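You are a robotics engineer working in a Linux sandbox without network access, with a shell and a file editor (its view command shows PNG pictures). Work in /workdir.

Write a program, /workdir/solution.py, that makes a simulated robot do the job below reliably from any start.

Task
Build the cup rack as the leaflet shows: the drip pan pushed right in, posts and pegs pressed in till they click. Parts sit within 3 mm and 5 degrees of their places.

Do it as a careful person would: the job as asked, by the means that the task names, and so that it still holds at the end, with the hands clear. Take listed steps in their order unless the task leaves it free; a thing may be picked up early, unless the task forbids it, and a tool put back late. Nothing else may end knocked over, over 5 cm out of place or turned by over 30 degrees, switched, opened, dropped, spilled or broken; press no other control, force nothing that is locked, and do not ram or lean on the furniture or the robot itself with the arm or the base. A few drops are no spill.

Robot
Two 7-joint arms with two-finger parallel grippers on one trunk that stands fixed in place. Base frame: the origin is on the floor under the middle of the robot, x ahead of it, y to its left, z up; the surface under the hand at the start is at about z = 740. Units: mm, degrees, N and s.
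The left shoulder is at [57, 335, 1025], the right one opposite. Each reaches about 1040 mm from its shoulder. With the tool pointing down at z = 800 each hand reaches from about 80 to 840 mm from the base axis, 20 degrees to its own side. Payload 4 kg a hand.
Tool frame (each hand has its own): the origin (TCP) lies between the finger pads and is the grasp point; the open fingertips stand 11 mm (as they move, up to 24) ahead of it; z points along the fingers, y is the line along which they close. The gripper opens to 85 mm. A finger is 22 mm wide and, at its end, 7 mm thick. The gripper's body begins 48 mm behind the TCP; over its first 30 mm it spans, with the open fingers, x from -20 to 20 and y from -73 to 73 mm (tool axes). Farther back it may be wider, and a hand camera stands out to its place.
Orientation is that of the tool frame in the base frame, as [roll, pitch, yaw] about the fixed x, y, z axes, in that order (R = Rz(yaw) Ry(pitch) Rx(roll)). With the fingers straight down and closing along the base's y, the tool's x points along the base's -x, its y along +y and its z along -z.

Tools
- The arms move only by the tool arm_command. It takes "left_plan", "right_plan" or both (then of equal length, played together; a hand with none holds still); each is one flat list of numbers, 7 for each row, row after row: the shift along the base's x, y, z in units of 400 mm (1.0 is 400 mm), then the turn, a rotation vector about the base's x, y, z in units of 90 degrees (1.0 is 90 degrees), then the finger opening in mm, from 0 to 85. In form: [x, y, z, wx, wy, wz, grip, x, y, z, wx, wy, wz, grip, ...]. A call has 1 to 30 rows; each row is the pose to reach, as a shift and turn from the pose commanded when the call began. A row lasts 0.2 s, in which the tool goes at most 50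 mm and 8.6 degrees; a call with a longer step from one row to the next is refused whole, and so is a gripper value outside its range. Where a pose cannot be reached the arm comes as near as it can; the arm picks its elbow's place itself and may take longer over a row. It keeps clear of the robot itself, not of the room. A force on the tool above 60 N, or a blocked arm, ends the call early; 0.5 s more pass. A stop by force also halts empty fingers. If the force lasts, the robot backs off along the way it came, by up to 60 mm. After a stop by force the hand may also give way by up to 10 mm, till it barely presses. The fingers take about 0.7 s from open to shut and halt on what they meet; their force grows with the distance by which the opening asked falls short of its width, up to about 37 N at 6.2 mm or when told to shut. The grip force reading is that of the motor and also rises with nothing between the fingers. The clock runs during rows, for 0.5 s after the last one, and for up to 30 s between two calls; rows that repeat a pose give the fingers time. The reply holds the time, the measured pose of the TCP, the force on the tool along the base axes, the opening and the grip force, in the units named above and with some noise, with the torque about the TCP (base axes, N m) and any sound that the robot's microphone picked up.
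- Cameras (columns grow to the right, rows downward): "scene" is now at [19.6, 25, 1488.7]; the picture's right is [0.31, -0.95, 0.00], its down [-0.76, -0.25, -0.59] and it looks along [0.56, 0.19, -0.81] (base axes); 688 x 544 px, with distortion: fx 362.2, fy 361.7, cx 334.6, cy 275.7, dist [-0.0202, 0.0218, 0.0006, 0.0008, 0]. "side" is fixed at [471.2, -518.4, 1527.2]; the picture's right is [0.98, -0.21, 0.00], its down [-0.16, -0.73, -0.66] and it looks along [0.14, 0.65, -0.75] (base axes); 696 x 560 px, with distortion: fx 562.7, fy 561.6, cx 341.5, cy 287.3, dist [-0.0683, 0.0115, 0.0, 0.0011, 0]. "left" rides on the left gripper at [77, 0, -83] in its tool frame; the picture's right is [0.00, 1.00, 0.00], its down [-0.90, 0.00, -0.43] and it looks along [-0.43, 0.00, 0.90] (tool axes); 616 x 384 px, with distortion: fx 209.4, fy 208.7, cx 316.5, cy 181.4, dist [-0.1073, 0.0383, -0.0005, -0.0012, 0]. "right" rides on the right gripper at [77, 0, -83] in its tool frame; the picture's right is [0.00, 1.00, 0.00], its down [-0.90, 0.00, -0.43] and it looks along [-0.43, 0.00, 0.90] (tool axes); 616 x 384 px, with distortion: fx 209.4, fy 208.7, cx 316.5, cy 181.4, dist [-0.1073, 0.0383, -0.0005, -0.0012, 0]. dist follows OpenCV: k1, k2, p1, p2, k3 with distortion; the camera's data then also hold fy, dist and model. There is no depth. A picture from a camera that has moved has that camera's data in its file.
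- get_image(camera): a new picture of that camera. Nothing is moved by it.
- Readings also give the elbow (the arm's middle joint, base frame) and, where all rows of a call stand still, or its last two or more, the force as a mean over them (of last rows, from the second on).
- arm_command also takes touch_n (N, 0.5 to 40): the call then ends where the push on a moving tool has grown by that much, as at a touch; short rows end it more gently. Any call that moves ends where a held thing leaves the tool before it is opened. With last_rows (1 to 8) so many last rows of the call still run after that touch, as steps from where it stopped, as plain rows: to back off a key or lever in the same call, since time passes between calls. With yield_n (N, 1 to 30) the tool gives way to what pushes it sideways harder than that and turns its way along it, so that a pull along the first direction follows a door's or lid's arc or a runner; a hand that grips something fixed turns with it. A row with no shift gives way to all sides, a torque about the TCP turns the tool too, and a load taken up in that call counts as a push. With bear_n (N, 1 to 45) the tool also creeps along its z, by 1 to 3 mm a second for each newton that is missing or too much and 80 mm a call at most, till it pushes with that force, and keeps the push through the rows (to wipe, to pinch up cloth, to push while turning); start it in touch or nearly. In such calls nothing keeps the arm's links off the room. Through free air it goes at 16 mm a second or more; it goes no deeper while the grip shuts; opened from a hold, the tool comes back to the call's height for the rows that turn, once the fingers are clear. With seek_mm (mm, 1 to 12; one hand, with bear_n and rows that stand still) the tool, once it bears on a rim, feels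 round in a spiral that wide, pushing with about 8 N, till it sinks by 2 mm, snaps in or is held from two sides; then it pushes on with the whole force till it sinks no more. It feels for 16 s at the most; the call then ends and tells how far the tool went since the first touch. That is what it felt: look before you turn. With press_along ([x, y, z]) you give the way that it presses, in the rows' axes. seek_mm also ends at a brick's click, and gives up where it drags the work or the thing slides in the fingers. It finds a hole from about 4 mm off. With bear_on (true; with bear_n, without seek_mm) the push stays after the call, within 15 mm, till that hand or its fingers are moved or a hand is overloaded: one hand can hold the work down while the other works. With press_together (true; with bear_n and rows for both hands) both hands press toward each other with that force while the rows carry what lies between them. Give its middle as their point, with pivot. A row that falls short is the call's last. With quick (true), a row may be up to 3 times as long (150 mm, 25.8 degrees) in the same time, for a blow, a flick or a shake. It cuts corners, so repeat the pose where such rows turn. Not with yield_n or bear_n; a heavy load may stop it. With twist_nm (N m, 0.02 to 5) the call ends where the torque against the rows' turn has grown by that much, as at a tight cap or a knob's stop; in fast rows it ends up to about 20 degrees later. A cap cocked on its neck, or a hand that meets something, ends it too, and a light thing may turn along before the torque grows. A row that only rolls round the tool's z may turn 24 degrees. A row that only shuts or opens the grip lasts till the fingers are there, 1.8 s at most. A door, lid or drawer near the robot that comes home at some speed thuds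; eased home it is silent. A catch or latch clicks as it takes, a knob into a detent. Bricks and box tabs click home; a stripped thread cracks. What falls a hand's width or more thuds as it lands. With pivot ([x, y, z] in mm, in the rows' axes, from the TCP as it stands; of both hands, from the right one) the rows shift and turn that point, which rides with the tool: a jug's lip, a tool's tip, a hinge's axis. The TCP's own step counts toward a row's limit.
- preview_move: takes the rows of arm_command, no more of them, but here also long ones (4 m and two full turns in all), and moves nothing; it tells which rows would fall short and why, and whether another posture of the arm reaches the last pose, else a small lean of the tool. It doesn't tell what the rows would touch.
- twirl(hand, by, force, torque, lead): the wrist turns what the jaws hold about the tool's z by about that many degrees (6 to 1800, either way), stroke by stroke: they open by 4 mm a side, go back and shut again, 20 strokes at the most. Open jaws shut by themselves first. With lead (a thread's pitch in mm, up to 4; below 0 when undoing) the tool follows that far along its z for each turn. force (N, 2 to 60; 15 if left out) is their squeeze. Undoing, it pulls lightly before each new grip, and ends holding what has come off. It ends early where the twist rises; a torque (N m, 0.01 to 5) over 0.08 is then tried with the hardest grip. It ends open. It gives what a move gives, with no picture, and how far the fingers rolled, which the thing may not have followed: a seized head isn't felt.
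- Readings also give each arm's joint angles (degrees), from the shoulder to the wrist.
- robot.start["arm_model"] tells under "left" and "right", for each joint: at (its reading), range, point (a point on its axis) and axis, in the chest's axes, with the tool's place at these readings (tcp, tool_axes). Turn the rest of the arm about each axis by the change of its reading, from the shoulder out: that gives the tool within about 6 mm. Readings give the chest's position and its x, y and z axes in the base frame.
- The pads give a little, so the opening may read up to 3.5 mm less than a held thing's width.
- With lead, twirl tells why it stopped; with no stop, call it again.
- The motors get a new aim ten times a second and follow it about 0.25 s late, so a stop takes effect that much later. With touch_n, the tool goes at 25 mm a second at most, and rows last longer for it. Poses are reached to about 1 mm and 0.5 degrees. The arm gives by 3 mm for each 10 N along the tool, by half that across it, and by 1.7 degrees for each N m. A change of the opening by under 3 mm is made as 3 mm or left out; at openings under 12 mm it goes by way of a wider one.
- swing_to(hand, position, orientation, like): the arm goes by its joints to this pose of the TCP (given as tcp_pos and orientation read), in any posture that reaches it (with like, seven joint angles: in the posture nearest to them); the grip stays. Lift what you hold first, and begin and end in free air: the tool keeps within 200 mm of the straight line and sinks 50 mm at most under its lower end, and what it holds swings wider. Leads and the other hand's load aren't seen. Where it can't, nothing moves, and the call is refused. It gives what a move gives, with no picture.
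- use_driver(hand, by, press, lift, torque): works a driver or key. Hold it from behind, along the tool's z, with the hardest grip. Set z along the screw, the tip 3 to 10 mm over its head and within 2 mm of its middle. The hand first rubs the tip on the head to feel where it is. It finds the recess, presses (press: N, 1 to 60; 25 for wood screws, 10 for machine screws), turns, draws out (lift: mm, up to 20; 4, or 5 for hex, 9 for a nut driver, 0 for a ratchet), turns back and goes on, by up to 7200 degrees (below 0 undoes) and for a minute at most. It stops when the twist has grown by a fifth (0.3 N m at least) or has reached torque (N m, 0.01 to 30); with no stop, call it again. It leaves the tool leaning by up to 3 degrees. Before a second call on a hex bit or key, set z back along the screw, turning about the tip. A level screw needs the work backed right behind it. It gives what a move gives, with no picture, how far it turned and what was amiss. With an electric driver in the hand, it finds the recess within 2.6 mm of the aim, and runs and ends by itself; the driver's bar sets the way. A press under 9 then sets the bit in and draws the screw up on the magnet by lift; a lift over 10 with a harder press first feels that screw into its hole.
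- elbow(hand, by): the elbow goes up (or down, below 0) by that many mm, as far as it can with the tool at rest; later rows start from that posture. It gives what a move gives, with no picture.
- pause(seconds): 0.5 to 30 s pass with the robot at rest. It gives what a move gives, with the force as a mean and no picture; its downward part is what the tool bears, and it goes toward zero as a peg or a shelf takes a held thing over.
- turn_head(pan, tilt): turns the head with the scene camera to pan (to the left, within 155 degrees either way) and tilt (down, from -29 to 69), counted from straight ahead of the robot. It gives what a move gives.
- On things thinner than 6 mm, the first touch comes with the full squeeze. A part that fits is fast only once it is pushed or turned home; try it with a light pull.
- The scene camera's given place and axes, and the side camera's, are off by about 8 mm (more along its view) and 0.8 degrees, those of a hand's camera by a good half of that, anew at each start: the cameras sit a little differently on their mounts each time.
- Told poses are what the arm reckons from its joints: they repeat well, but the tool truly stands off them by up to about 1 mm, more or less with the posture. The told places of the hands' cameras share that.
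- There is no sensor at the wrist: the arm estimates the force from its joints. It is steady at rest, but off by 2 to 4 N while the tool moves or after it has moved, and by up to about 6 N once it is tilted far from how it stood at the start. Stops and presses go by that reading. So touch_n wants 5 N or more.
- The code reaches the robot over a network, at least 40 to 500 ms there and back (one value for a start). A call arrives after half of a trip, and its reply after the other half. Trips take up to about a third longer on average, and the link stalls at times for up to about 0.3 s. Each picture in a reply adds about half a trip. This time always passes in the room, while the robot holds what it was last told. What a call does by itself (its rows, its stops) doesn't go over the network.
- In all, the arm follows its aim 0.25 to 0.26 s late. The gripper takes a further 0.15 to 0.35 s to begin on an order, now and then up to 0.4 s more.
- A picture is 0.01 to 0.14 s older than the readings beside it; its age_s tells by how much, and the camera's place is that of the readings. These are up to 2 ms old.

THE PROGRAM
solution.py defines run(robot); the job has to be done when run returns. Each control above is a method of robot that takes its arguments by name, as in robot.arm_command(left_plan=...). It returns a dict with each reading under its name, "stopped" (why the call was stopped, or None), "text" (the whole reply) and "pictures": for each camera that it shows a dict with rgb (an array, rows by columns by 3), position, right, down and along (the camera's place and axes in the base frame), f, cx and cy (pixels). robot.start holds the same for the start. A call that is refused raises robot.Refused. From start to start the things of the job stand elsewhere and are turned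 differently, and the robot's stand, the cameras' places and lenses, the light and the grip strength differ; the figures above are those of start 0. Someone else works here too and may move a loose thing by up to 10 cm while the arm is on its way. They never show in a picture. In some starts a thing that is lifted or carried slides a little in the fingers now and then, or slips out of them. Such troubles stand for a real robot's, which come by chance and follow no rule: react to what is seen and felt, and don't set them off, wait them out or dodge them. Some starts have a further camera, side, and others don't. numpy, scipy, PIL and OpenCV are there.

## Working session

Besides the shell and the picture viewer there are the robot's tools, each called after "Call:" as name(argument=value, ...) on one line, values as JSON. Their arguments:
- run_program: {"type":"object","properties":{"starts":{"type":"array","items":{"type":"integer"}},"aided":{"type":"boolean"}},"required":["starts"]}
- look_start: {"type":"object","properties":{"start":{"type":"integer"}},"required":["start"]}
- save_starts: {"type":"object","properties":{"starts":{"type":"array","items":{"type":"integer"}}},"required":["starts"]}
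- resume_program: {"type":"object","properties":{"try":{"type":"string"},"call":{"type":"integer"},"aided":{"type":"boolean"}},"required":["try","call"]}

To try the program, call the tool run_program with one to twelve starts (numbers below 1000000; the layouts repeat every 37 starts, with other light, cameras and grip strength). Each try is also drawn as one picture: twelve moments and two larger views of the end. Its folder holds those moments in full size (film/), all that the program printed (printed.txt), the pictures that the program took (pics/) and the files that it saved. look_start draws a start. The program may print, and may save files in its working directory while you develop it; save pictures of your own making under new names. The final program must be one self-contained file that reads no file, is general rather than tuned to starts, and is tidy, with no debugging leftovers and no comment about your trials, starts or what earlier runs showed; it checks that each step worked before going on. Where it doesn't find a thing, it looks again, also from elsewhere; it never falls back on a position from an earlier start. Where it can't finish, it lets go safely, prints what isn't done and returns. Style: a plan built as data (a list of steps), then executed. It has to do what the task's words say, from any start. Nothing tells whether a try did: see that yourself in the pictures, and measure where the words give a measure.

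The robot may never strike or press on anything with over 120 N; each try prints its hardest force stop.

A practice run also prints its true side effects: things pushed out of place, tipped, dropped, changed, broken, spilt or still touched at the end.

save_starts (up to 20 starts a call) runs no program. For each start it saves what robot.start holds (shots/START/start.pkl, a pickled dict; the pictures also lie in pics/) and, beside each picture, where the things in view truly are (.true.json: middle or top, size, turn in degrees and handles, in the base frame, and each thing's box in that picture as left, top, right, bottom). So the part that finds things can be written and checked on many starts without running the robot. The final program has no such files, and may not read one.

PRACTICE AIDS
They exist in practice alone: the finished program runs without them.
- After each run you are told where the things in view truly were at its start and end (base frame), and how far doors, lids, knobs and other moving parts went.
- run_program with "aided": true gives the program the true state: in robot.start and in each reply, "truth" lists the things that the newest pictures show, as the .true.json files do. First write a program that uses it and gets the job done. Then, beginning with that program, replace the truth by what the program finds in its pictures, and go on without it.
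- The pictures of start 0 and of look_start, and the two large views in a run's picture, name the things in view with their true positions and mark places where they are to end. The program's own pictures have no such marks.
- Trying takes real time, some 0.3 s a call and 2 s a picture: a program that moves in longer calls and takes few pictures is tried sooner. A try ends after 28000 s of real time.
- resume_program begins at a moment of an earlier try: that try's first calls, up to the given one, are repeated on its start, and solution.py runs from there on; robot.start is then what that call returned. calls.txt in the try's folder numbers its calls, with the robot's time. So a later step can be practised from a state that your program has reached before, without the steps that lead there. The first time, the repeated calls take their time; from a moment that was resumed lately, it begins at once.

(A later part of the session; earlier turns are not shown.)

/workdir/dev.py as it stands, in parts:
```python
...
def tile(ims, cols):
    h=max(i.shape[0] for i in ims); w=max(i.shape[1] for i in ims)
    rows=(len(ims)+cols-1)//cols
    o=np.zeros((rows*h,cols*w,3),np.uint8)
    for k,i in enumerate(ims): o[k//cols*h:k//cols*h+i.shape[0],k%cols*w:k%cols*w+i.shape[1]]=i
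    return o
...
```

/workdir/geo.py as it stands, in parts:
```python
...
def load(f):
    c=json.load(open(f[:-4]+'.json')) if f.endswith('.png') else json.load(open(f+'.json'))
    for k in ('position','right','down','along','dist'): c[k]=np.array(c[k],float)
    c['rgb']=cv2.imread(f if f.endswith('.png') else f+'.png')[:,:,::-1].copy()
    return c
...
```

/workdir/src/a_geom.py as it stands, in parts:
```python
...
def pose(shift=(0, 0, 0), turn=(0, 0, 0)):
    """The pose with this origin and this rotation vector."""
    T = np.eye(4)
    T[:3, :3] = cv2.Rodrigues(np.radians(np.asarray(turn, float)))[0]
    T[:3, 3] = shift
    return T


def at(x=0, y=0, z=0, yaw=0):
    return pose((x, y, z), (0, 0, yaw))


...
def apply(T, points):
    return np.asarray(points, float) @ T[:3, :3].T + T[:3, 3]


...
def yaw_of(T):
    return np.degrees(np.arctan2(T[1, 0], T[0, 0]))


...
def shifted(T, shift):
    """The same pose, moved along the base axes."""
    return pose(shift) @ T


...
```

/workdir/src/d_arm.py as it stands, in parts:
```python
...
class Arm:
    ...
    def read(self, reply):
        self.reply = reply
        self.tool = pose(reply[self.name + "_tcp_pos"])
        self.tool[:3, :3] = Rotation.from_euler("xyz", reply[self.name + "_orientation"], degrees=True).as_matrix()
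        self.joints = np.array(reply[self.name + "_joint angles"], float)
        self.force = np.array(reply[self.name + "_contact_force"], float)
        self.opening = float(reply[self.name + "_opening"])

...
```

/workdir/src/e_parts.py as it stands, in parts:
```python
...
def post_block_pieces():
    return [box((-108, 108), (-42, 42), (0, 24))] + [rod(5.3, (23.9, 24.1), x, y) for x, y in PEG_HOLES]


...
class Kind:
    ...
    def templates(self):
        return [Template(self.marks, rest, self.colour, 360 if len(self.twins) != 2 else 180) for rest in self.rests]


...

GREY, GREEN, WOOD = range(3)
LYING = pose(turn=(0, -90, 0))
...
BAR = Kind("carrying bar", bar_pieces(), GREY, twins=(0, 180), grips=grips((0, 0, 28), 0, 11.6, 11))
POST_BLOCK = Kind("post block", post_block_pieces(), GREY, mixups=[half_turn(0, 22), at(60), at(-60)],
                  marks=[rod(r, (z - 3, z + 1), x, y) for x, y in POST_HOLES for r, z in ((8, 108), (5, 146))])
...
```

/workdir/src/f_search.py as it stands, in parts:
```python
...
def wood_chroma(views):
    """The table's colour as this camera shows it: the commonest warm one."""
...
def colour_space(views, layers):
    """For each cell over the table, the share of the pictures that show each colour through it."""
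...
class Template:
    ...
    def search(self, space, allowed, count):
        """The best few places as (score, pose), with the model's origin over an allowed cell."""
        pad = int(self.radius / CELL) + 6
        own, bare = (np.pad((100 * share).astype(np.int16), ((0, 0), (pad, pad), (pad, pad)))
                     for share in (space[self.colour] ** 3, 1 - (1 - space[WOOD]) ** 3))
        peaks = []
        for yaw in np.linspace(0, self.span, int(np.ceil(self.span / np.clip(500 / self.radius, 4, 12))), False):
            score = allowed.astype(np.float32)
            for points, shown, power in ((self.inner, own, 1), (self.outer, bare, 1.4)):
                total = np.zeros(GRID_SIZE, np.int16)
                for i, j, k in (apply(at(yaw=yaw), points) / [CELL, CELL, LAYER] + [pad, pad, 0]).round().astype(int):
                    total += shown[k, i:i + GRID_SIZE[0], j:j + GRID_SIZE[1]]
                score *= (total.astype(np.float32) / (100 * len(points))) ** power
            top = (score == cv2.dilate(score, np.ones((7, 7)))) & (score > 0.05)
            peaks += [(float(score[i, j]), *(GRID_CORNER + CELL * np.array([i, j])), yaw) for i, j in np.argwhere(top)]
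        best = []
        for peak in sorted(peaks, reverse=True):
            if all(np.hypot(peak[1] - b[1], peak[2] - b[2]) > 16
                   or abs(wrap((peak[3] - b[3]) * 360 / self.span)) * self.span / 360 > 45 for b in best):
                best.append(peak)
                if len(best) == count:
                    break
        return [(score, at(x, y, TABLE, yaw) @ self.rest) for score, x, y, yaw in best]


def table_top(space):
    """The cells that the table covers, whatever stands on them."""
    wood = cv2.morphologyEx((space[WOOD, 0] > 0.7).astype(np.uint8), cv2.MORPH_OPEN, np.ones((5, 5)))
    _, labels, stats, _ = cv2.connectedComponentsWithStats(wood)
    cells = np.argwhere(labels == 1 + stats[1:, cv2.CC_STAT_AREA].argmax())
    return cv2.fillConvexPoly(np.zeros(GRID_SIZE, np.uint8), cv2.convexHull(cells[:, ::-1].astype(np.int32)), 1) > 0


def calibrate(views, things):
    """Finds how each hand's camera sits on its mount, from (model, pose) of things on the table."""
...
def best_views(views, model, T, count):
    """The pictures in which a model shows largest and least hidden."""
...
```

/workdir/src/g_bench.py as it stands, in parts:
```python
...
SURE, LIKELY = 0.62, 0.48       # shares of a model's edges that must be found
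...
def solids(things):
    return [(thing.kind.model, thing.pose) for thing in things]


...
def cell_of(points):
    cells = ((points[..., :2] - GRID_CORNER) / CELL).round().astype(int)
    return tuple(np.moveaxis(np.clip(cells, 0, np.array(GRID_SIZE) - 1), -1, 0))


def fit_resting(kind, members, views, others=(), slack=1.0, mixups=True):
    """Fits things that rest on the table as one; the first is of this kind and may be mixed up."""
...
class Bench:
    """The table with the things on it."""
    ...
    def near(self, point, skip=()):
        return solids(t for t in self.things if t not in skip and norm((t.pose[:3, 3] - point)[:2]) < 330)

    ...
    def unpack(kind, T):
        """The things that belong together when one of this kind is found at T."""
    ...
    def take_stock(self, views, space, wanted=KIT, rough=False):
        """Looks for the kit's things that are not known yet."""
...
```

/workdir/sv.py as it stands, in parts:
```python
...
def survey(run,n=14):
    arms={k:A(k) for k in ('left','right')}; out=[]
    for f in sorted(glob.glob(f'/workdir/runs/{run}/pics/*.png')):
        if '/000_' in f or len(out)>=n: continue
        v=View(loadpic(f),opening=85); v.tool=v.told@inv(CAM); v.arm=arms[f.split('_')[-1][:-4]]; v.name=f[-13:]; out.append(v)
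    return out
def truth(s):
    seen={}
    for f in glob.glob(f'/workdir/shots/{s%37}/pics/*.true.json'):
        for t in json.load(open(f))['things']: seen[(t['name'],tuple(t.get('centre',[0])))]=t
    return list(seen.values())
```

```bash
cd /workdir && cat src/g_bench.py; cat t10.py sv.py dev.py x_survey.py show.py
```

```text
# ----------------------------------------------------------------------------
# What stands where
# ----------------------------------------------------------------------------

KIT = [(TIER, 1), (BASE, 1), (COMB, 1), (PAN, 1), (HOLDER, 1), (BAR, 2), (POST_BLOCK, 1), (DIVIDER, 1), (PEG, 3)]
SURE, LIKELY = 0.62, 0.48       # shares of a model's edges that must be found


class Thing:
    """A part, or a block that holds parts. It moves with its host, if it has one."""

    def __init__(self, kind, T, host=None):
        self.kind, self.pose, self.host = kind, T, host
        self.done = False

    @property
    def root(self):
        return self.host.root if self.host else self


def solids(things):
    return [(thing.kind.model, thing.pose) for thing in things]


def level_frame(T):
    return pose(T[:3, 3])


def cell_of(points):
    cells = ((points[..., :2] - GRID_CORNER) / CELL).round().astype(int)
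    return tuple(np.moveaxis(np.clip(cells, 0, np.array(GRID_SIZE) - 1), -1, 0))


def fit_resting(kind, members, views, others=(), slack=1.0, mixups=True):
    """Fits things that rest on the table as one; the first is of this kind and may be mixed up."""
    T = members[0][1]
    fits = []
    for mixup in [np.eye(4)] + (list(kind.mixups) if mixups else []):
        swap = T @ mixup @ inv(T)
        frame = level_frame(swap @ T)
        if kind is PEG and mixup[2, 2] < 0:
            if T[2, 2] > 0.5:
                continue
            swap = turned(np.eye(4), (0, 0, 180), apply(T, kind.model.middle))
        fit = Fit([(m, swap @ U) for m, U in members], views, frame, [5, 5, slack, 0.01, 0.01, 5], (6, 4, 2, 2), others)
        fit.motion = fit.motion @ swap
        fits.append(fit)
    return max(fits, key=lambda fit: fit.score)


class Bench:
    """The table with the things on it."""

    def __init__(self):
        self.things = []
        self.top = np.ones(GRID_SIZE, bool)
        self.clutter = np.zeros(GRID_SIZE, np.float32)      # heights of all that is not of the kit

    def all(self, kind):
        return [thing for thing in self.things if thing.kind is kind]

    def group(self, thing):
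        """The thing's root, and everything that moves with it."""
        return [thing.root] + [t for t in self.things if t.root is thing.root and t.host]

    def shift(self, thing, motion):
        """Moves a thing's group over the table."""
        root = thing.root
        moved = motion @ root.pose
        motion = shifted(turned(root.pose, (0, 0, yaw_of(motion))), (moved - root.pose)[:3, 3] * [1, 1, 0]) @ inv(root.pose)
        for member in self.group(thing):
            member.pose = motion @ member.pose

    def near(self, point, skip=()):
        return solids(t for t in self.things if t not in skip and norm((t.pose[:3, 3] - point)[:2]) < 330)

    @staticmethod
    def unpack(kind, T):
        """The things that belong together when one of this kind is found at T."""
        thing = Thing(kind, T)
        if kind is POST_BLOCK:
            return [thing] + [Thing(POST, T @ at(x, y, 4), thing) for x, y in POST_HOLES]
        if kind is DIVIDER and T[2, 2] > 0.9:
            thing.host = Thing(DIVIDER_BLOCK, T @ at(z=-4))
            return [thing, thing.host]
        return [thing]

    def find(self, kind, views, space, members=None, rough=False):
        """The best place for one more thing of this kind, or None."""
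        allowed = self.top.copy()
        for thing in self.things:
            if thing.kind.colour is not None and thing.kind is not POST_BLOCK:
                allowed &= ~footprint(thing.kind.model, thing.pose)
        members = members or (lambda T: solids(self.unpack(kind, T)))

        def tried(T, mixups):
            seen = best_views(views, kind.model, T, 1 if rough else 4)
            return seen and fit_resting(kind, members(T), seen, self.near(T[:3, 3]), 6 if rough else 0.7, mixups)

        guesses = [guess for template in kind.templates for guess in template.search(space, allowed, 14)]
        best = None
        for _, T in sorted(guesses, key=lambda guess: -guess[0]):
            fit = tried(T, False)
            if fit and fit.score > 0.4:
                fit = tried(fit.pose, True)
            if fit and (best is None or fit.score > best.score):
                best = fit
                if best.score > SURE:
                    break
        if best is None or best.score < LIKELY:
            return None
        return shifted(best.pose, (0, 0, -best.change[2]))

    def take_stock(self, views, space, wanted=KIT, rough=False):
        """Looks for the kit's things that are not known yet."""
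        for kind, count in wanted:
            while len(self.all(kind)) < count:
                T = self.find(kind, views, space, rough=rough)
                if T is None:
                    break
                self.things += self.unpack(kind, T)

    def map_clutter(self, space):
        """Whatever hides the wood from all sides and is not of the kit is taken to be in the way."""
        blocked = (space[WOOD] < 0.12) | (space.sum(axis=0) < 0.3)
        heights = np.cumprod(blocked | np.roll(blocked, -1, axis=0), axis=0).sum(axis=0) * LAYER
        heights = cv2.morphologyEx(heights.astype(np.float32), cv2.MORPH_OPEN, np.ones((2, 2)))
        for thing in self.things:
            heights[footprint(thing.kind.model, thing.pose, 10)] = 0
        heights[np.cumsum(self.top, axis=0) == 0] = 0       # nothing stands before the table or beside it
        heights[(np.cumsum(self.top, axis=0) <= 4) | (np.cumsum(self.top[:, ::-1], axis=1)[:, ::-1] <= 4)
                & (heights < 60)] = 0
        self.clutter = heights

    def heights(self, skip=()):
        heights = self.clutter.copy()
        for thing in self.things:
            if thing not in skip:
                for piece in thing.kind.model.pieces:
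                    under = footprint(piece, thing.pose)
                    heights[under] = np.maximum(heights[under], apply(thing.pose, piece.corners)[:, 2].max() - TABLE)
        return heights

    def cloud(self, skip=()):
        """Points on everything that the hand must keep clear of."""
        rim = self.clutter - cv2.erode(self.clutter, np.ones((3, 3)))
        points = [apply(t.pose, t.kind.model.skin) for t in self.things if t not in skip]
        for drop in np.arange(0, 280, 14):
            cells = np.argwhere(rim > drop) if drop else 2 * np.argwhere(self.clutter[::2, ::2] > 0)
            points.append(np.c_[GRID_CORNER + CELL * cells, TABLE + self.clutter[tuple(cells.T)] - drop])
        return np.vstack(points)
from sv import *
import time
G=src('a_geom','b_hand','c_vision','e_parts','f_search','g_bench'); globals().update(G)
import sv; sv.View=View
NAMES={'cup rack base':BASE,'upper tier':TIER,'drip pan':PAN,'chopstick holder':HOLDER,'saucer comb':COMB,'carrying bar':BAR,'post block':POST_BLOCK,'divider':DIVIDER,'cup peg':PEG,'rack post':POST}
def stock(run):
    vs=survey(run)
    for side in ('left','right'):
        V=[v for v in vs if v.arm.name==side]; V[0].arm.wood=wood_chroma(V)
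    t=time.time(); b=Bench(); sp=colour_space(vs,12); b.top=table_top(sp)
    b.take_stock(vs,sp,KIT[:5],True); n0=len(b.things)
    sc=calibrate(vs,solids(b.things)); t1=time.time()-t
    b=Bench(); sp=colour_space(vs,36); b.top=table_top(sp); b.take_stock(vs,sp); b.map_clutter(sp)
    out=[]
    for th in truth(int(run.split('start')[1])):
        if th['name'] not in NAMES: continue
        k=NAMES[th['name']]
        d=[(norm(apply(x.pose,k.model.middle)[:2]-th['centre'][:2]),x) for x in b.all(k)]
        if not d: out.append('MISSING '+k.name); continue
        e,x=min(d,key=lambda a:a[0]); dy=wrap((yaw_of(x.pose)-th['yaw'])*len(k.twins))/len(k.twins) if len(k.twins)<3 else 0
        if e>3.5 or abs(dy)>3: out.append(f'{k.name} off {e:.1f} {dy:.0f}')
    print(run,n0,round(sc,2),round(t1,1),round(time.time()-t,1),len(b.things),out)
    return b,vs
if __name__=='__main__':
    ims=[]
    for run in sys.argv[1:]:
        b,vs=stock(run)
        pickle.dump(([(t.kind.name,t.pose,b.things.index(t.host) if t.host else None) for t in b.things],b.top,b.clutter),open(f'benches/{int(run.split("start")[1])%37}.pkl','wb'))
        im=cv2.applyColorMap(np.clip(b.clutter*.9,0,255).astype(np.uint8),cv2.COLORMAP_JET); im[b.clutter==0]=60; im[(b.clutter==0)&~b.top]=0
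        h=b.heights(); im[h>b.clutter]=255
        ims.append(cv2.resize(im[::-1,::-1],None,fx=1.5,fy=1.5,interpolation=cv2.INTER_NEAREST))
    cv2.imwrite('v/a.png',tile(ims,3))
# survey data of earlier runs, with the truth
from dev import *
import re
globals().update(src('a_geom','b_hand','c_vision','e_parts','f_search'))
CAM=np.eye(4); CAM[:3,:3]=Rotation.from_matrix(np.array([[0,1,0],[-0.903,0,-0.4298],[-0.4298,0,0.903]]).T).as_matrix(); CAM[:3,3]=[77,0,-83.7]
class A:
    def __init__(s,n): s.name=n; s.mount_error=np.eye(4)
def survey(run,n=14):
    arms={k:A(k) for k in ('left','right')}; out=[]
    for f in sorted(glob.glob(f'/workdir/runs/{run}/pics/*.png')):
        if '/000_' in f or len(out)>=n: continue
        v=View(loadpic(f),opening=85); v.tool=v.told@inv(CAM); v.arm=arms[f.split('_')[-1][:-4]]; v.name=f[-13:]; out.append(v)
    return out
def truth(s):
    seen={}
    for f in glob.glob(f'/workdir/shots/{s%37}/pics/*.true.json'):
        for t in json.load(open(f))['things']: seen[(t['name'],tuple(t.get('centre',[0])))]=t
    return list(seen.values())
"""development helpers"""
import json, glob, os, sys, pickle, numpy as np, cv2
def src(*names):
    g = {}
    for n in names: exec(compile(open(f'/workdir/src/{n}.py').read(), n, 'exec'), g)
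    return g
def loadpic(f):
    f = f[:-4] if f.endswith('.png') else f
    c = json.load(open(f+'.json'))
    for k in ('position','right','down','along','dist'): c[k]=np.array(c[k],float)
    c['rgb']=cv2.imread(f+'.png')[:,:,::-1].copy()
    return c
def tile(ims, cols):
    h=max(i.shape[0] for i in ims); w=max(i.shape[1] for i in ims)
    rows=(len(ims)+cols-1)//cols
    o=np.zeros((rows*h,cols*w,3),np.uint8)
    for k,i in enumerate(ims): o[k//cols*h:k//cols*h+i.shape[0],k%cols*w:k%cols*w+i.shape[1]]=i
    return o
def overlay(rgb, uvs, size=600, pad=12, label='', flip=True, cols=((0,0,255),(255,0,255),(0,255,255),(255,255,0)), box=None):
    allp=np.vstack([u for u in uvs if len(u)]) if box is None else np.array(box,float)
    H,W=rgb.shape[:2]
    lo=np.maximum(allp.min(0)-pad,0).astype(int); hi=np.minimum(allp.max(0)+pad,[W,H]).astype(int)
    sc=size/max(hi-lo)
    im=cv2.resize(np.ascontiguousarray(rgb[lo[1]:hi[1],lo[0]:hi[0],::-1]),None,fx=sc,fy=sc,interpolation=cv2.INTER_CUBIC)
    for u,c in zip(uvs,cols):
        for p in u:
            q=((p-lo+0.5)*sc-0.5)*16
            cv2.circle(im,(int(q[0]),int(q[1])),14,c,-1,cv2.LINE_AA,4)
    if flip: im=im[::-1,::-1].copy()
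    cv2.putText(im,label,(4,16),0,0.5,(255,255,255),1,cv2.LINE_AA)
    return im

SURVEY = [(380, 230, 0), (620, 280, 0), (660, 250, 90), (600, 540, 90), (690, 300, 180), (600, 560, 270), (580, 220, 270)]

def run(robot):
    import time, pickle
    t0=time.time(); print('T0',t0)
    arms = [Arm(robot, n) for n in ("left", "right")]
    for x, y, yaw in SURVEY:
        goals = {a: at(x, a.side * y, 1010, a.side * yaw) @ DOWN for a in arms}
        ok = follow({a: between(a.tool, g, a.spin_to(g)) for a, g in goals.items()})
        for a in arms:
            j, e = a.postures([goals[a]])
            print(ok, a.name, a.reply['time'], np.round(gap(a.tool, goals[a]), 1), a.joints.round(), j[0].round(), e.round())
            v=a.look(); M=inv(a.tool)@v.told; print('   mount',M[:3,3].round(2),turn_of(inv(a.mount)@M).round(2), a.mount[:3,3].round(2), round(time.time()-t0,1))
    if abs(robot.start['left_tcp_pos'][0] - 553.1) < 0.5:
        L, R = arms
        for yaw in (-90, -180):
            g = at(450, -150, 1000, yaw) @ DOWN
            R.follow(between(R.tool, g, R.spin_to(g)))
            R.set_grip(20)
            g = at(420, 130, 1080, 270) @ pose(turn=(0, -60, 0)) @ DOWN
            print(L.postures([g]))
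            L.follow(between(L.tool, g, L.spin_to(g)))
            L.look(); print(R.tool.round(3).tolist())
import sys, cv2, numpy as np
# show.py out scale cols [flip] files...
out, sc, cols = sys.argv[1], float(sys.argv[2]), int(sys.argv[3])
fs = sys.argv[4:]
flip = fs[0]=='flip'
if flip: fs=fs[1:]
ims=[]
for f in fs:
    im=cv2.imread(f)
    if flip: im=im[::-1,::-1].copy()
    im=cv2.resize(im,None,fx=sc,fy=sc,interpolation=cv2.INTER_CUBIC if sc>1 else cv2.INTER_AREA)
    cv2.putText(im,f.split('/')[-1][:-4],(5,18),0,0.6,(0,255,255),2)
    ims.append(im)
h=max(i.shape[0] for i in ims); w=max(i.shape[1] for i in ims)
rows=(len(ims)+cols-1)//cols
o=np.zeros((rows*h,cols*w,3),np.uint8)
for k,i in enumerate(ims): o[k//cols*h:k//cols*h+i.shape[0],k%cols*w:k%cols*w+i.shape[1]]=i
cv2.imwrite(out,o)
```

```bash
cd /workdir && ls start0/pics runs runs/007_start0 benches; cat t8.py; python3 - <<'E'
import json
for t in json.load(open('shots/0/pics/000_scene.true.json'))['things']: print(t)
E
```

```text
benches:
0.pkl
1.pkl
2.pkl
3.pkl
4.pkl
5.pkl

runs:
003_start0
004_start0
005_start0
006_start0
007_start0
007_start1
007_start2
007_start3
007_start4
007_start5

runs/007_start0:
calls.txt
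film
film.png
pics
printed.txt
solution.py

start0/pics:
000_left.json
000_left.png
000_right.json
000_right.png
000_scene.json
000_scene.png
000_side.json
000_side.png
from sv import *
ims=[]
for s in range(37):
    st=pickle.load(open(f'shots/{s}/start.pkl','rb')); v=View(st['pictures']['scene'])
    x,y=np.meshgrid(np.arange(1000,120,-4.),np.arange(760,-520,-4.),indexing='ij')
    im=cv2.remap(v.rgb[:,:,::-1].copy(),v.project(np.dstack([x,y,0*x+740])).astype(np.float32),None,cv2.INTER_LINEAR)//2+60
    for t in truth(s):
        sz=np.array(t['size'][:2])/2
        if t['name']=='cup peg': sz=np.array([9,32 if t['tilt'] else 9])
        P=apply(at(*t['centre'][:2],0,t['yaw']),[(a*sz[0],b*sz[1],0) for a,b in ((1,1),(-1,1),(-1,-1),(1,-1))])
        col={'cup rack base':(255,0,0),'upper tier':(255,200,0),'drip pan':(255,255,255),'cup peg':(0,255,0),'divider':(0,255,255),'saucer comb':(0,160,0),'chopstick holder':(255,0,255),'carrying bar':(0,0,255)}.get(t['name'],(0,0,0))
        Q=np.c_[(760-P[:,1])/4,(1000-P[:,0])/4].round().astype(np.int32)
        cv2.polylines(im,[Q],True,col,1,cv2.LINE_AA)
        if t['name'] in('cup rack base','drip pan'): cv2.line(im,tuple(Q[2]),tuple(Q[3]),col,3)
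    cv2.line(im,(190,0),(190,220),(90,90,90)); cv2.line(im,(0,150),(320,150),(90,90,90))
    cv2.putText(im,str(s),(3,14),0,.5,(0,255,255),2); ims.append(im)
cv2.imwrite('v/a.png',tile(ims,6))
{'name': 'cup rack base', 'centre': [553.0, 250.0, 768.0], 'size': [240.0, 140.0, 56.0], 'yaw': -135.0, 'tilt': 0, 'foot_top_z': [740.0, 796.0], 'box': [276, 214, 363, 309]}
{'name': 'drip pan', 'centre': [724.0, -65.0, 755.0], 'size': [173.0, 138.0, 30.0], 'yaw': -90.0, 'tilt': 0, 'foot_top_z': [740.0, 770.0], 'box': [413, 220, 482, 268]}
{'name': 'saucer comb', 'centre': [807.0, 556.0, 763.0], 'size': [189.0, 107.0, 46.0], 'yaw': 22.0, 'tilt': 0, 'foot_top_z': [740.0, 786.0], 'box': [235, 156, 272, 203]}
{'name': 'chopstick holder', 'centre': [775.0, -207.0, 780.0], 'size': [54.0, 86.0, 80.0], 'yaw': 83.0, 'tilt': 0, 'foot_top_z': [740.0, 820.0], 'box': [490, 218, 523, 259]}
{'name': 'divider', 'centre': [488.0, 34.0, 789.0], 'size': [39.0, 3.0, 90.0], 'yaw': -97.0, 'tilt': 0, 'foot_top_z': [744.0, 834.0], 'box': [387, 283, 407, 306]}
{'name': 'upper tier', 'centre': [572.0, 607.0, 752.0], 'size': [239.0, 139.0, 24.0], 'yaw': 85.0, 'tilt': 0, 'foot_top_z': [740.0, 764.0], 'box': [153, 198, 251, 259]}
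{'name': 'carrying bar', 'centre': [718.0, 361.0, 757.0], 'size': [23.0, 139.0, 34.0], 'yaw': 178.0, 'tilt': 0, 'foot_top_z': [740.0, 774.0], 'box': [280, 200, 324, 216]}
{'name': 'carrying bar', 'centre': [746.0, 188.0, 757.0], 'size': [23.0, 139.0, 34.0], 'yaw': 5.0, 'tilt': 0, 'foot_top_z': [740.0, 774.0], 'box': [338, 208, 386, 227]}
{'name': 'rack post', 'centre': [599.0, -38.0, 816.0], 'size': [19.0, 19.0, 144.0], 'yaw': 93.0, 'tilt': 0, 'foot_top_z': [744.0, 888.0], 'box': [429, 240, 447, 277]}
{'name': 'rack post', 'centre': [602.0, -98.0, 816.0], 'size': [19.0, 19.0, 144.0], 'yaw': 93.0, 'tilt': 0, 'foot_top_z': [744.0, 888.0], 'box': [453, 246, 474, 283]}
{'name': 'rack post', 'centre': [605.0, -158.0, 816.0], 'size': [19.0, 19.0, 144.0], 'yaw': 93.0, 'tilt': 0, 'foot_top_z': [744.0, 888.0], 'box': [477, 251, 503, 288]}
{'name': 'rack post', 'centre': [609.0, -218.0, 816.0], 'size': [19.0, 19.0, 144.0], 'yaw': 93.0, 'tilt': 0, 'foot_top_z': [744.0, 888.0], 'box': [503, 257, 531, 294]}
{'name': 'cup peg', 'centre': [479.0, -68.0, 748.0], 'size': [18.0, 18.0, 64.0], 'yaw': 54.0, 'tilt': 93, 'foot_top_z': [736.0, 760.0], 'box': [427, 311, 444, 331]}
{'name': 'cup peg', 'centre': [451.0, -114.0, 748.0], 'size': [18.0, 18.0, 64.0], 'yaw': 139.0, 'tilt': 93, 'foot_top_z': [736.0, 760.0], 'box': [445, 324, 462, 350]}
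{'name': 'cup peg', 'centre': [473.0, -195.0, 748.0], 'size': [18.0, 18.0, 64.0], 'yaw': -166.0, 'tilt': 93, 'foot_top_z': [736.0, 760.0], 'box': [476, 334, 505, 345]}
{'name': 'post block', 'centre': [582.0, -129.0, 752.0], 'size': [216.0, 84.0, 24.0], 'yaw': -87.0, 'tilt': 0, 'foot_top_z': [740.0, 764.0], 'box': [421, 268, 515, 319]}
```

View /workdir/start0/pics/000_scene.png

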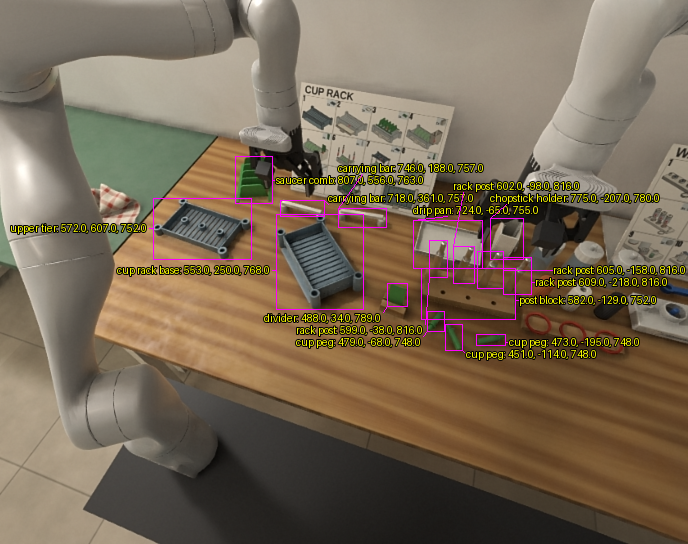

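View /workdir/start0/pics/000_side.png

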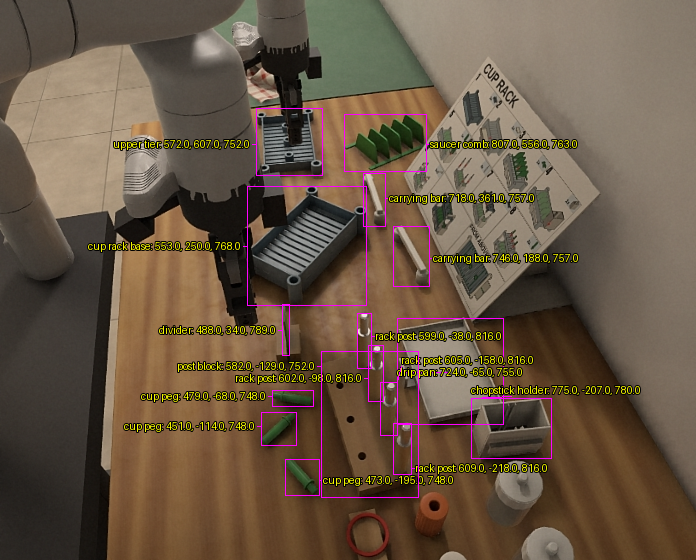

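```bash
cd /workdir && python3 t8.py && python3 -c "
import cv2; im=cv2.imread('v/a.png'); print(im.shape)"
```

```text
(1540, 1920, 3)
```

View /workdir/v/a.png

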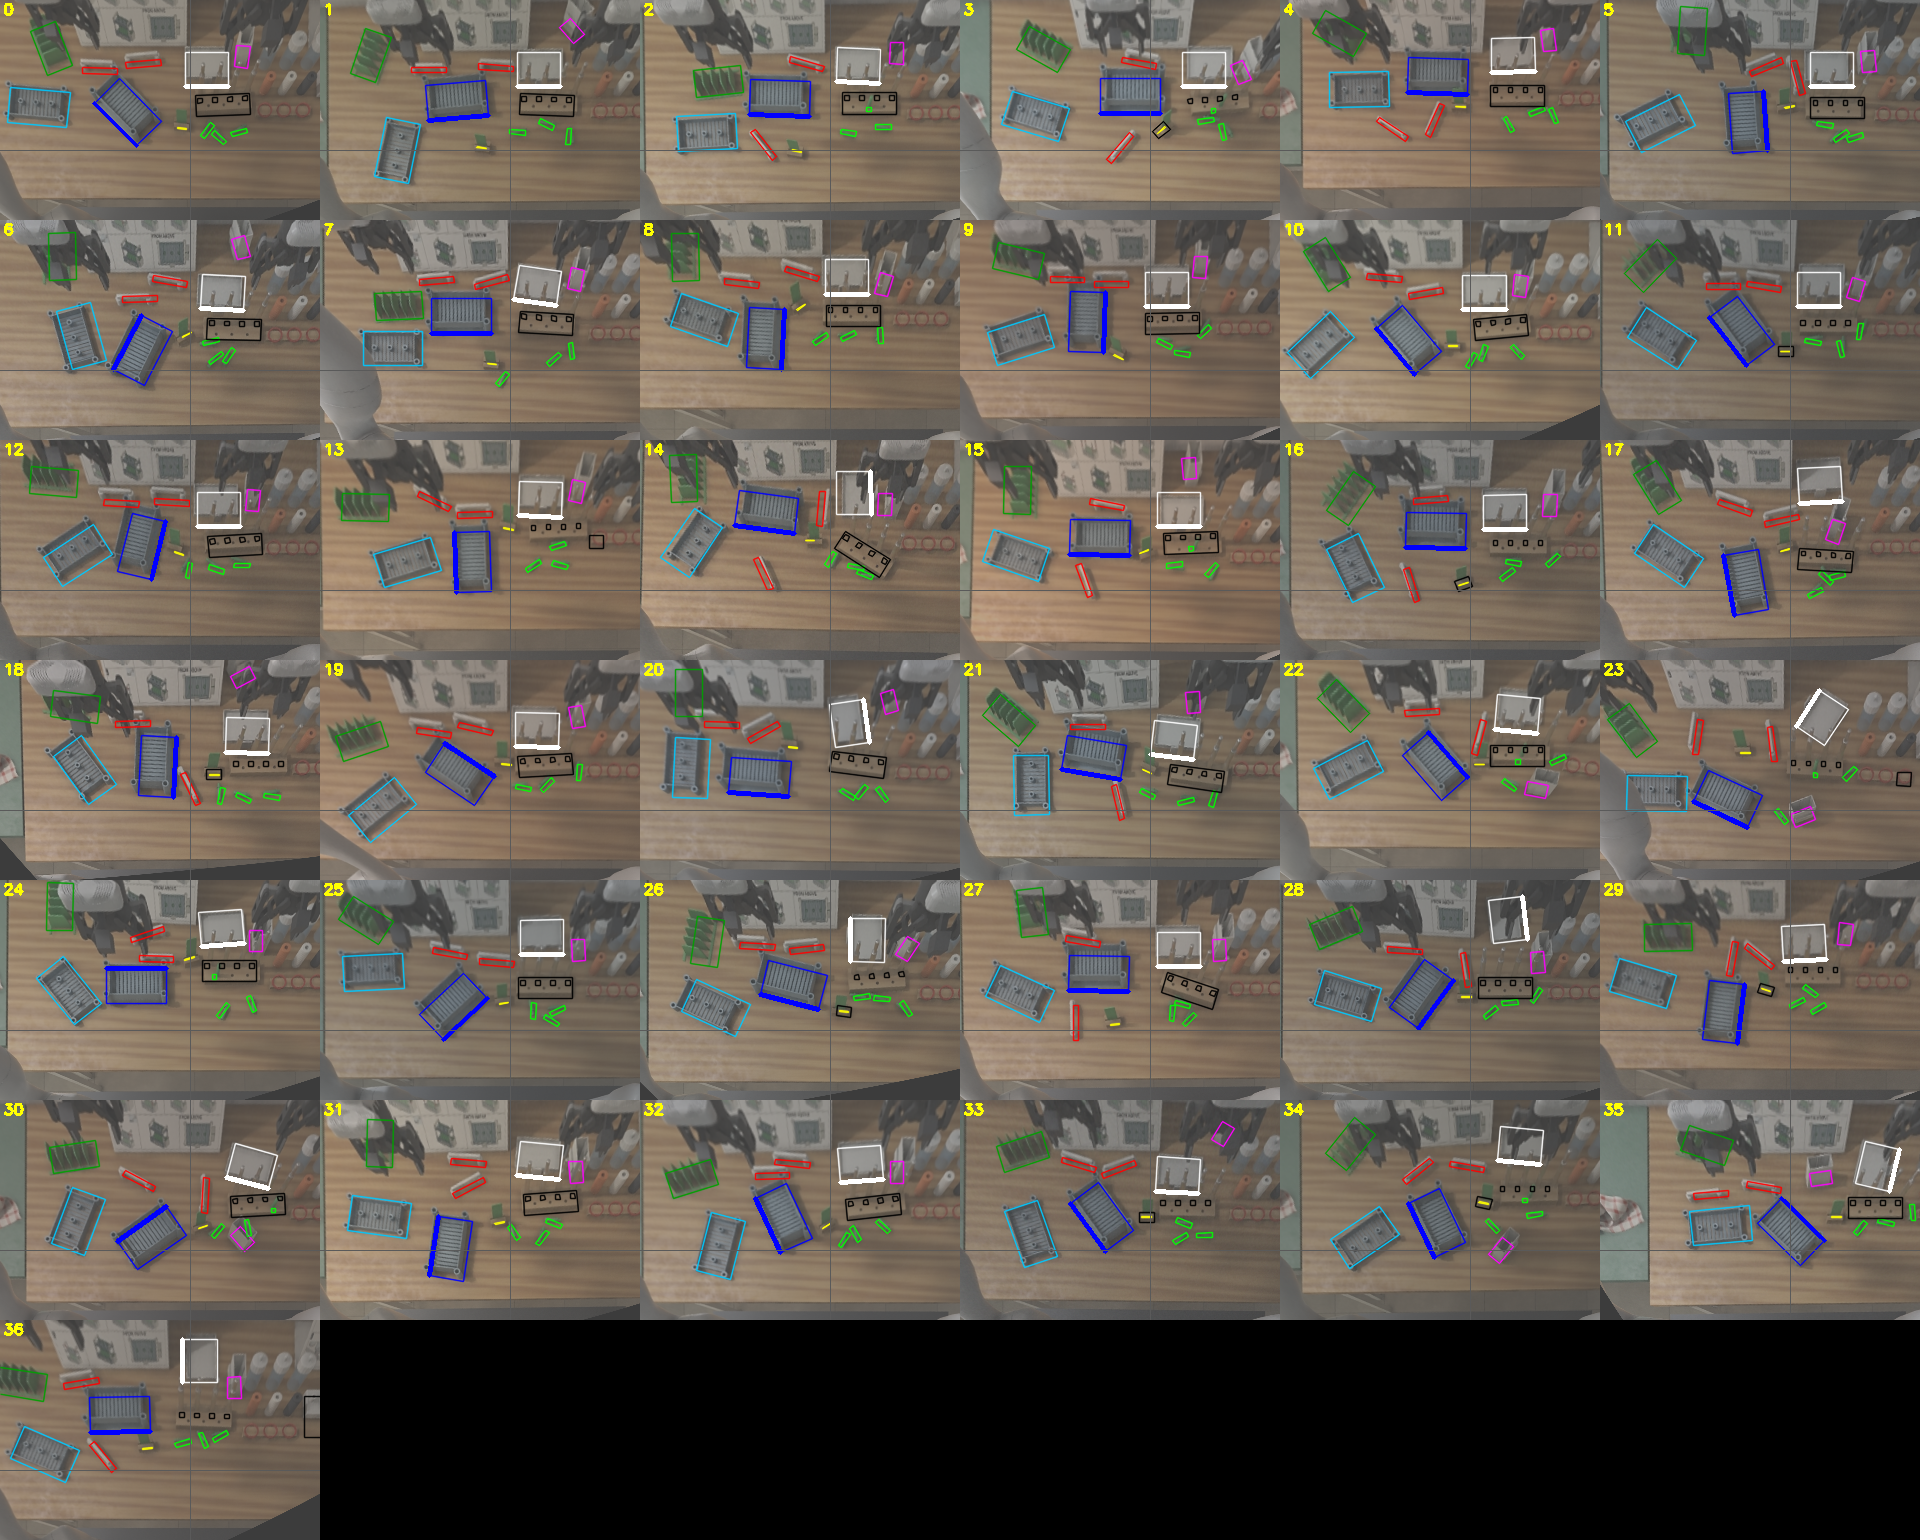

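```bash
cd /workdir && python3 - <<'E'
import re
s=open('src/f_search.py').read()
s=s.replace("""    cells = np.argwhere(labels == 1 + stats[1:, cv2.CC_STAT_AREA].argmax())
""","""    cells = np.argwhere((labels > 0) & (stats[labels, cv2.CC_STAT_AREA] > 150))
""")
open('src/f_search.py','w').write(s)
E
cat > t11.py <<'E'
from t10 import *
for run in sys.argv[1:]:
    vs=survey(run)
    for side in ('left','right'):
        V=[v for v in vs if v.arm.name==side]; V[0].arm.wood=wood_chroma(V)
    b=Bench(); sp=colour_space(vs,12); b.top=table_top(sp)
    b.take_stock(vs,sp,KIT[:5],True); calibrate(vs,solids(b.things))
    b=Bench(); sp=colour_space(vs,36); b.top=table_top(sp); b.take_stock(vs,sp,KIT[:6])
    th=[t for t in truth(int(run.split('start')[1])) if t['name']=='rack post']
    print(run,np.mean([t['centre'] for t in th],0),th[0]['yaw'])
    for sc,T in POST_BLOCK.templates[0].search(sp,b.top,14)[:8]:
        seen=best_views(vs,POST_BLOCK.model,T,4)
        f=fit_resting(POST_BLOCK,solids(b.unpack(POST_BLOCK,T)),seen,b.near(T[:3,3]),.7,False)
        g=fit_resting(POST_BLOCK,solids(b.unpack(POST_BLOCK,f.pose)),seen,b.near(T[:3,3]),.7,True)
        print(round(sc,2),apply(T,[0,22,0]).round(),round(yaw_of(T)),round(f.score,2),round(g.score,2),apply(g.pose,[0,22,0]).round(),round(yaw_of(g.pose)))
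E
python3 t11.py 007_start0 007_start3 007_start1
```

```text
007_start0 [ 603.75 -128.    816.  ] 93.0
0.51 [838. 596. 740.] -89 0.21 0.23 [837. 535. 736.] -90
0.5 [838. 552. 740.] -89 0.23 0.23 [838. 490. 736.] -89
0.5 [838. 600. 740.] 89 0.2 0.21 [835. 541. 741.] 88
0.49 [354. 575. 740.] -94 0.11 0.12 [344. 514. 740.] -92
0.49 [838. 552. 740.] 89 0.18 0.22 [833. 492. 740.] 90
0.47 [ 362. -585.  740.] 94 0.08 0.08 [ 358. -526.  738.] 94
0.47 [358. 576. 740.] 89 0.11 0.12 [360. 516. 739.] 90
0.46 [ 858. -216.  740.] -89 0.12 0.13 [ 857. -156.  740.] -87
007_start3 [ 604.75 -248.25  816.  ] 95.0
0.51 [838. 536. 740.] -89 0.16 0.17 [837. 477. 735.] -91
0.5 [ 834. -520.  740.] -89 0.14 0.18 [ 828. -583.  740.] -90
0.5 [ 834. -470.  740.] -84 0.11 0.14 [ 838. -530.  742.] -82
0.49 [ 830. -456.  740.] -89 0.12 0.14 [ 828. -515.  740.] -89
0.48 [ 830. -461.  740.] 94 0.12 0.14 [ 831. -524.  740.] 93
0.48 [838. 520. 740.] 89 0.14 0.17 [833. 521. 739.] -91
0.47 [358. 508. 740.] -89 0.08 0.09 [354. 567. 736.] -87
0.46 [838. 459. 740.] -94 0.16 0.18 [833. 396. 736.] -94
007_start1 [ 604.5 -145.   816. ] 88.0
0.53 [846. 560. 740.] -89 0.14 0.15 [845. 559. 734.] -91
0.51 [ 606. -144.  740.] 89 0.54 0.76 [ 604. -145.  744.] -91
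0.51 [846. 564. 740.] 89 0.1 0.15 [843. 564. 738.] -93
0.5 [846. 535. 740.] -94 0.13 0.15 [844. 475. 736.] -92
0.5 [846. 532. 740.] 89 0.1 0.13 [843. 533. 737.] -91
0.48 [846. 583. 740.] 94 0.1 0.12 [838. 642. 738.] 90
0.47 [842. 467. 740.] -94 0.15 0.15 [842. 467. 737.] -91
0.46 [350. 568. 740.] -89 0.11 0.17 [349. 511. 740.] -85
```

```bash
cd /workdir && cat > t11.py <<'E'
from t10 import *
for run in sys.argv[1:]:
    vs=survey(run)
    for side in ('left','right'):
        V=[v for v in vs if v.arm.name==side]; V[0].arm.wood=wood_chroma(V)
    b=Bench(); sp=colour_space(vs,12); b.top=table_top(sp)
    b.take_stock(vs,sp,KIT[:5],True); calibrate(vs,solids(b.things))
    b=Bench(); sp=colour_space(vs,36); b.top=table_top(sp)
    th=[t for t in truth(int(run.split('start')[1])) if t['name']=='rack post']
    c=np.mean([t['centre'] for t in th],0); Tt=at(c[0],c[1],740,th[0]['yaw']+180)@at(0,-22)
    tp=POST_BLOCK.templates[0]
    def parts(T):
        o=[]
        for pts,sh in ((tp.inner,sp[GREY]),(tp.inner,sp[GREY]**3),(tp.outer,sp[GREY]),(tp.outer,1-(1-sp[WOOD])**3)):
            P=apply(T,pts); o.append(sh[(((P[:,2]-740)/8).round().astype(int),)+cell_of(P)].mean())
        return np.round(o,2)
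    print(run,len(tp.inner),len(tp.outer),'true',parts(Tt))
    for sc,T in tp.search(sp,b.top,14)[:3]: print('  ',round(sc,2),T[:2,3].round(),parts(T))
    if run.endswith('0'):
        cv2.imwrite('v/a.png',tile([(255*sp[GREY,k][::-1,::-1]).astype(np.uint8)[...,None].repeat(3,2) for k in (6,10,13,18)],2))
E
python3 t11.py 007_start0 007_start3 007_start1 007_start2
```

```text
007_start0 200 200 true [0.68 0.41 0.33 0.9 ]
   0.51 [816. 596.] [0.88 0.76 0.31 0.76]
   0.5 [816. 552.] [0.9  0.78 0.35 0.74]
   0.5 [860. 600.] [0.92 0.81 0.33 0.71]
007_start3 200 200 true [0.65 0.37 0.31 0.91]
   0.51 [816. 536.] [0.92 0.81 0.37 0.73]
   0.5 [ 812. -520.] [0.94 0.84 0.38 0.7 ]
   0.5 [ 812. -472.] [0.9  0.79 0.29 0.73]
007_start1 200 200 true [0.74 0.53 0.27 0.94]
   0.53 [824. 560.] [0.94 0.83 0.3  0.74]
   0.51 [ 628. -144.] [0.78 0.57 0.26 0.94]
   0.51 [868. 564.] [0.94 0.84 0.3  0.71]
007_start2 200 200 true [0.73 0.51 0.27 0.93]
   0.53 [824. 552.] [0.95 0.85 0.36 0.72]
   0.5 [868. 556.] [0.94 0.84 0.36 0.7 ]
   0.49 [ 844. -244.] [0.9  0.79 0.45 0.72]
```

View /workdir/v/a.png

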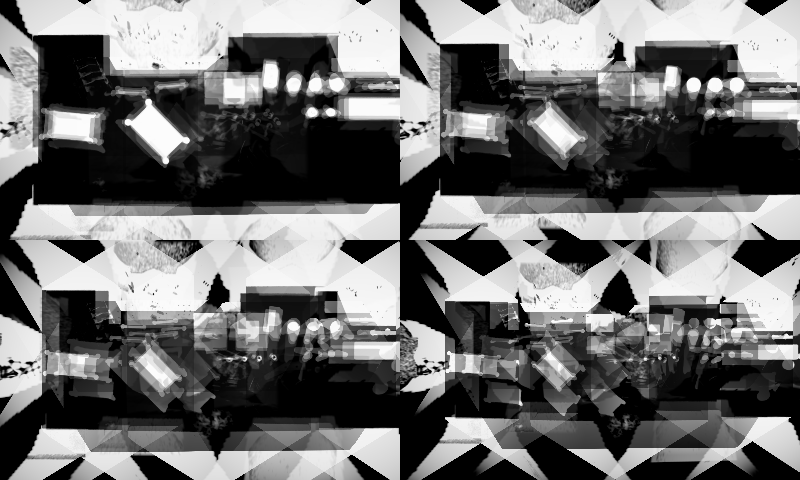

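```bash
cd /workdir && python3 - <<'E'
s=open('src/f_search.py').read()
s=s.replace("""        own, bare = (np.pad((100 * share).astype(np.int16), ((0, 0), (pad, pad), (pad, pad)))
                     for share in (space[self.colour] ** 3, 1 - (1 - space[WOOD]) ** 3))
""","""        if self.colour == GREY_SPOT:
            own = np.array([cv2.morphologyEx(layer, cv2.MORPH_TOPHAT, np.ones((6, 6))) for layer in space[GREY]])
        else:
            own = space[self.colour] ** 3
        own, bare = (np.pad((100 * share).astype(np.int16), ((0, 0), (pad, pad), (pad, pad)))
                     for share in (own, 1 - (1 - space[WOOD]) ** 3))
""")
open('src/f_search.py','w').write(s)
s=open('src/e_parts.py').read()
s=s.replace("GREY, GREEN, WOOD = range(3)","GREY, GREEN, WOOD, GREY_SPOT = range(4)")
s=s.replace('post_block_pieces(), GREY,','post_block_pieces(), GREY_SPOT,')
open('src/e_parts.py','w').write(s)
s=open('src/g_bench.py').read()
s=s.replace("6 if rough else 0.7","6 if rough else 0.03").replace("slack=1.0","slack=0.03")
s=s.replace("""        return shifted(best.pose, (0, 0, -best.change[2]))
""","""        return best.pose
""")
s=s.replace("""                if best.score > SURE:""","""                if best.score > SURE:""")
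s=s.replace("""        fit.motion = fit.motion @ swap
""","""        fit.motion = pose((0, 0, -fit.change[2])) @ fit.motion @ swap
        fit.pose = fit.motion @ T
""")
open('src/g_bench.py','w').write(s)
E
sed -i 's/^    print(run,len(tp.inner).*$/    print(run,Tt[:2,3].round())/; s/parts(T))$/"")/' t11.py; python3 t11.py 007_start0 007_start3 007_start1 007_start2; python3 t10.py 007_start{0,1,2,3,4,5}
```

```text
007_start0 [ 582. -129.]
   0.63 [ 624. -124.] 
   0.63 [ 580. -128.] 
   0.56 [ 584. -188.] 
007_start3 [ 583. -250.]
   0.62 [ 584. -248.] 
   0.62 [ 624. -244.] 
   0.53 [ 588. -308.] 
007_start1 [ 583. -144.]
   0.64 [ 628. -144.] 
   0.57 [ 584. -144.] 
   0.51 [628. -84.] 
007_start2 [ 588. -155.]
   0.63 [ 588. -152.] 
   0.62 [ 632. -156.] 
   0.51 [ 588. -212.] 
007_start0 5 0.77 3.2 10.7 17 []
007_start1 5 0.77 3.2 9.6 17 []
007_start2 5 0.79 3.6 9.8 17 []
007_start3 5 0.74 3.3 10.6 17 []
007_start4 5 0.8 3.5 9.8 17 []
007_start5 5 0.67 3.0 9.2 17 []
```

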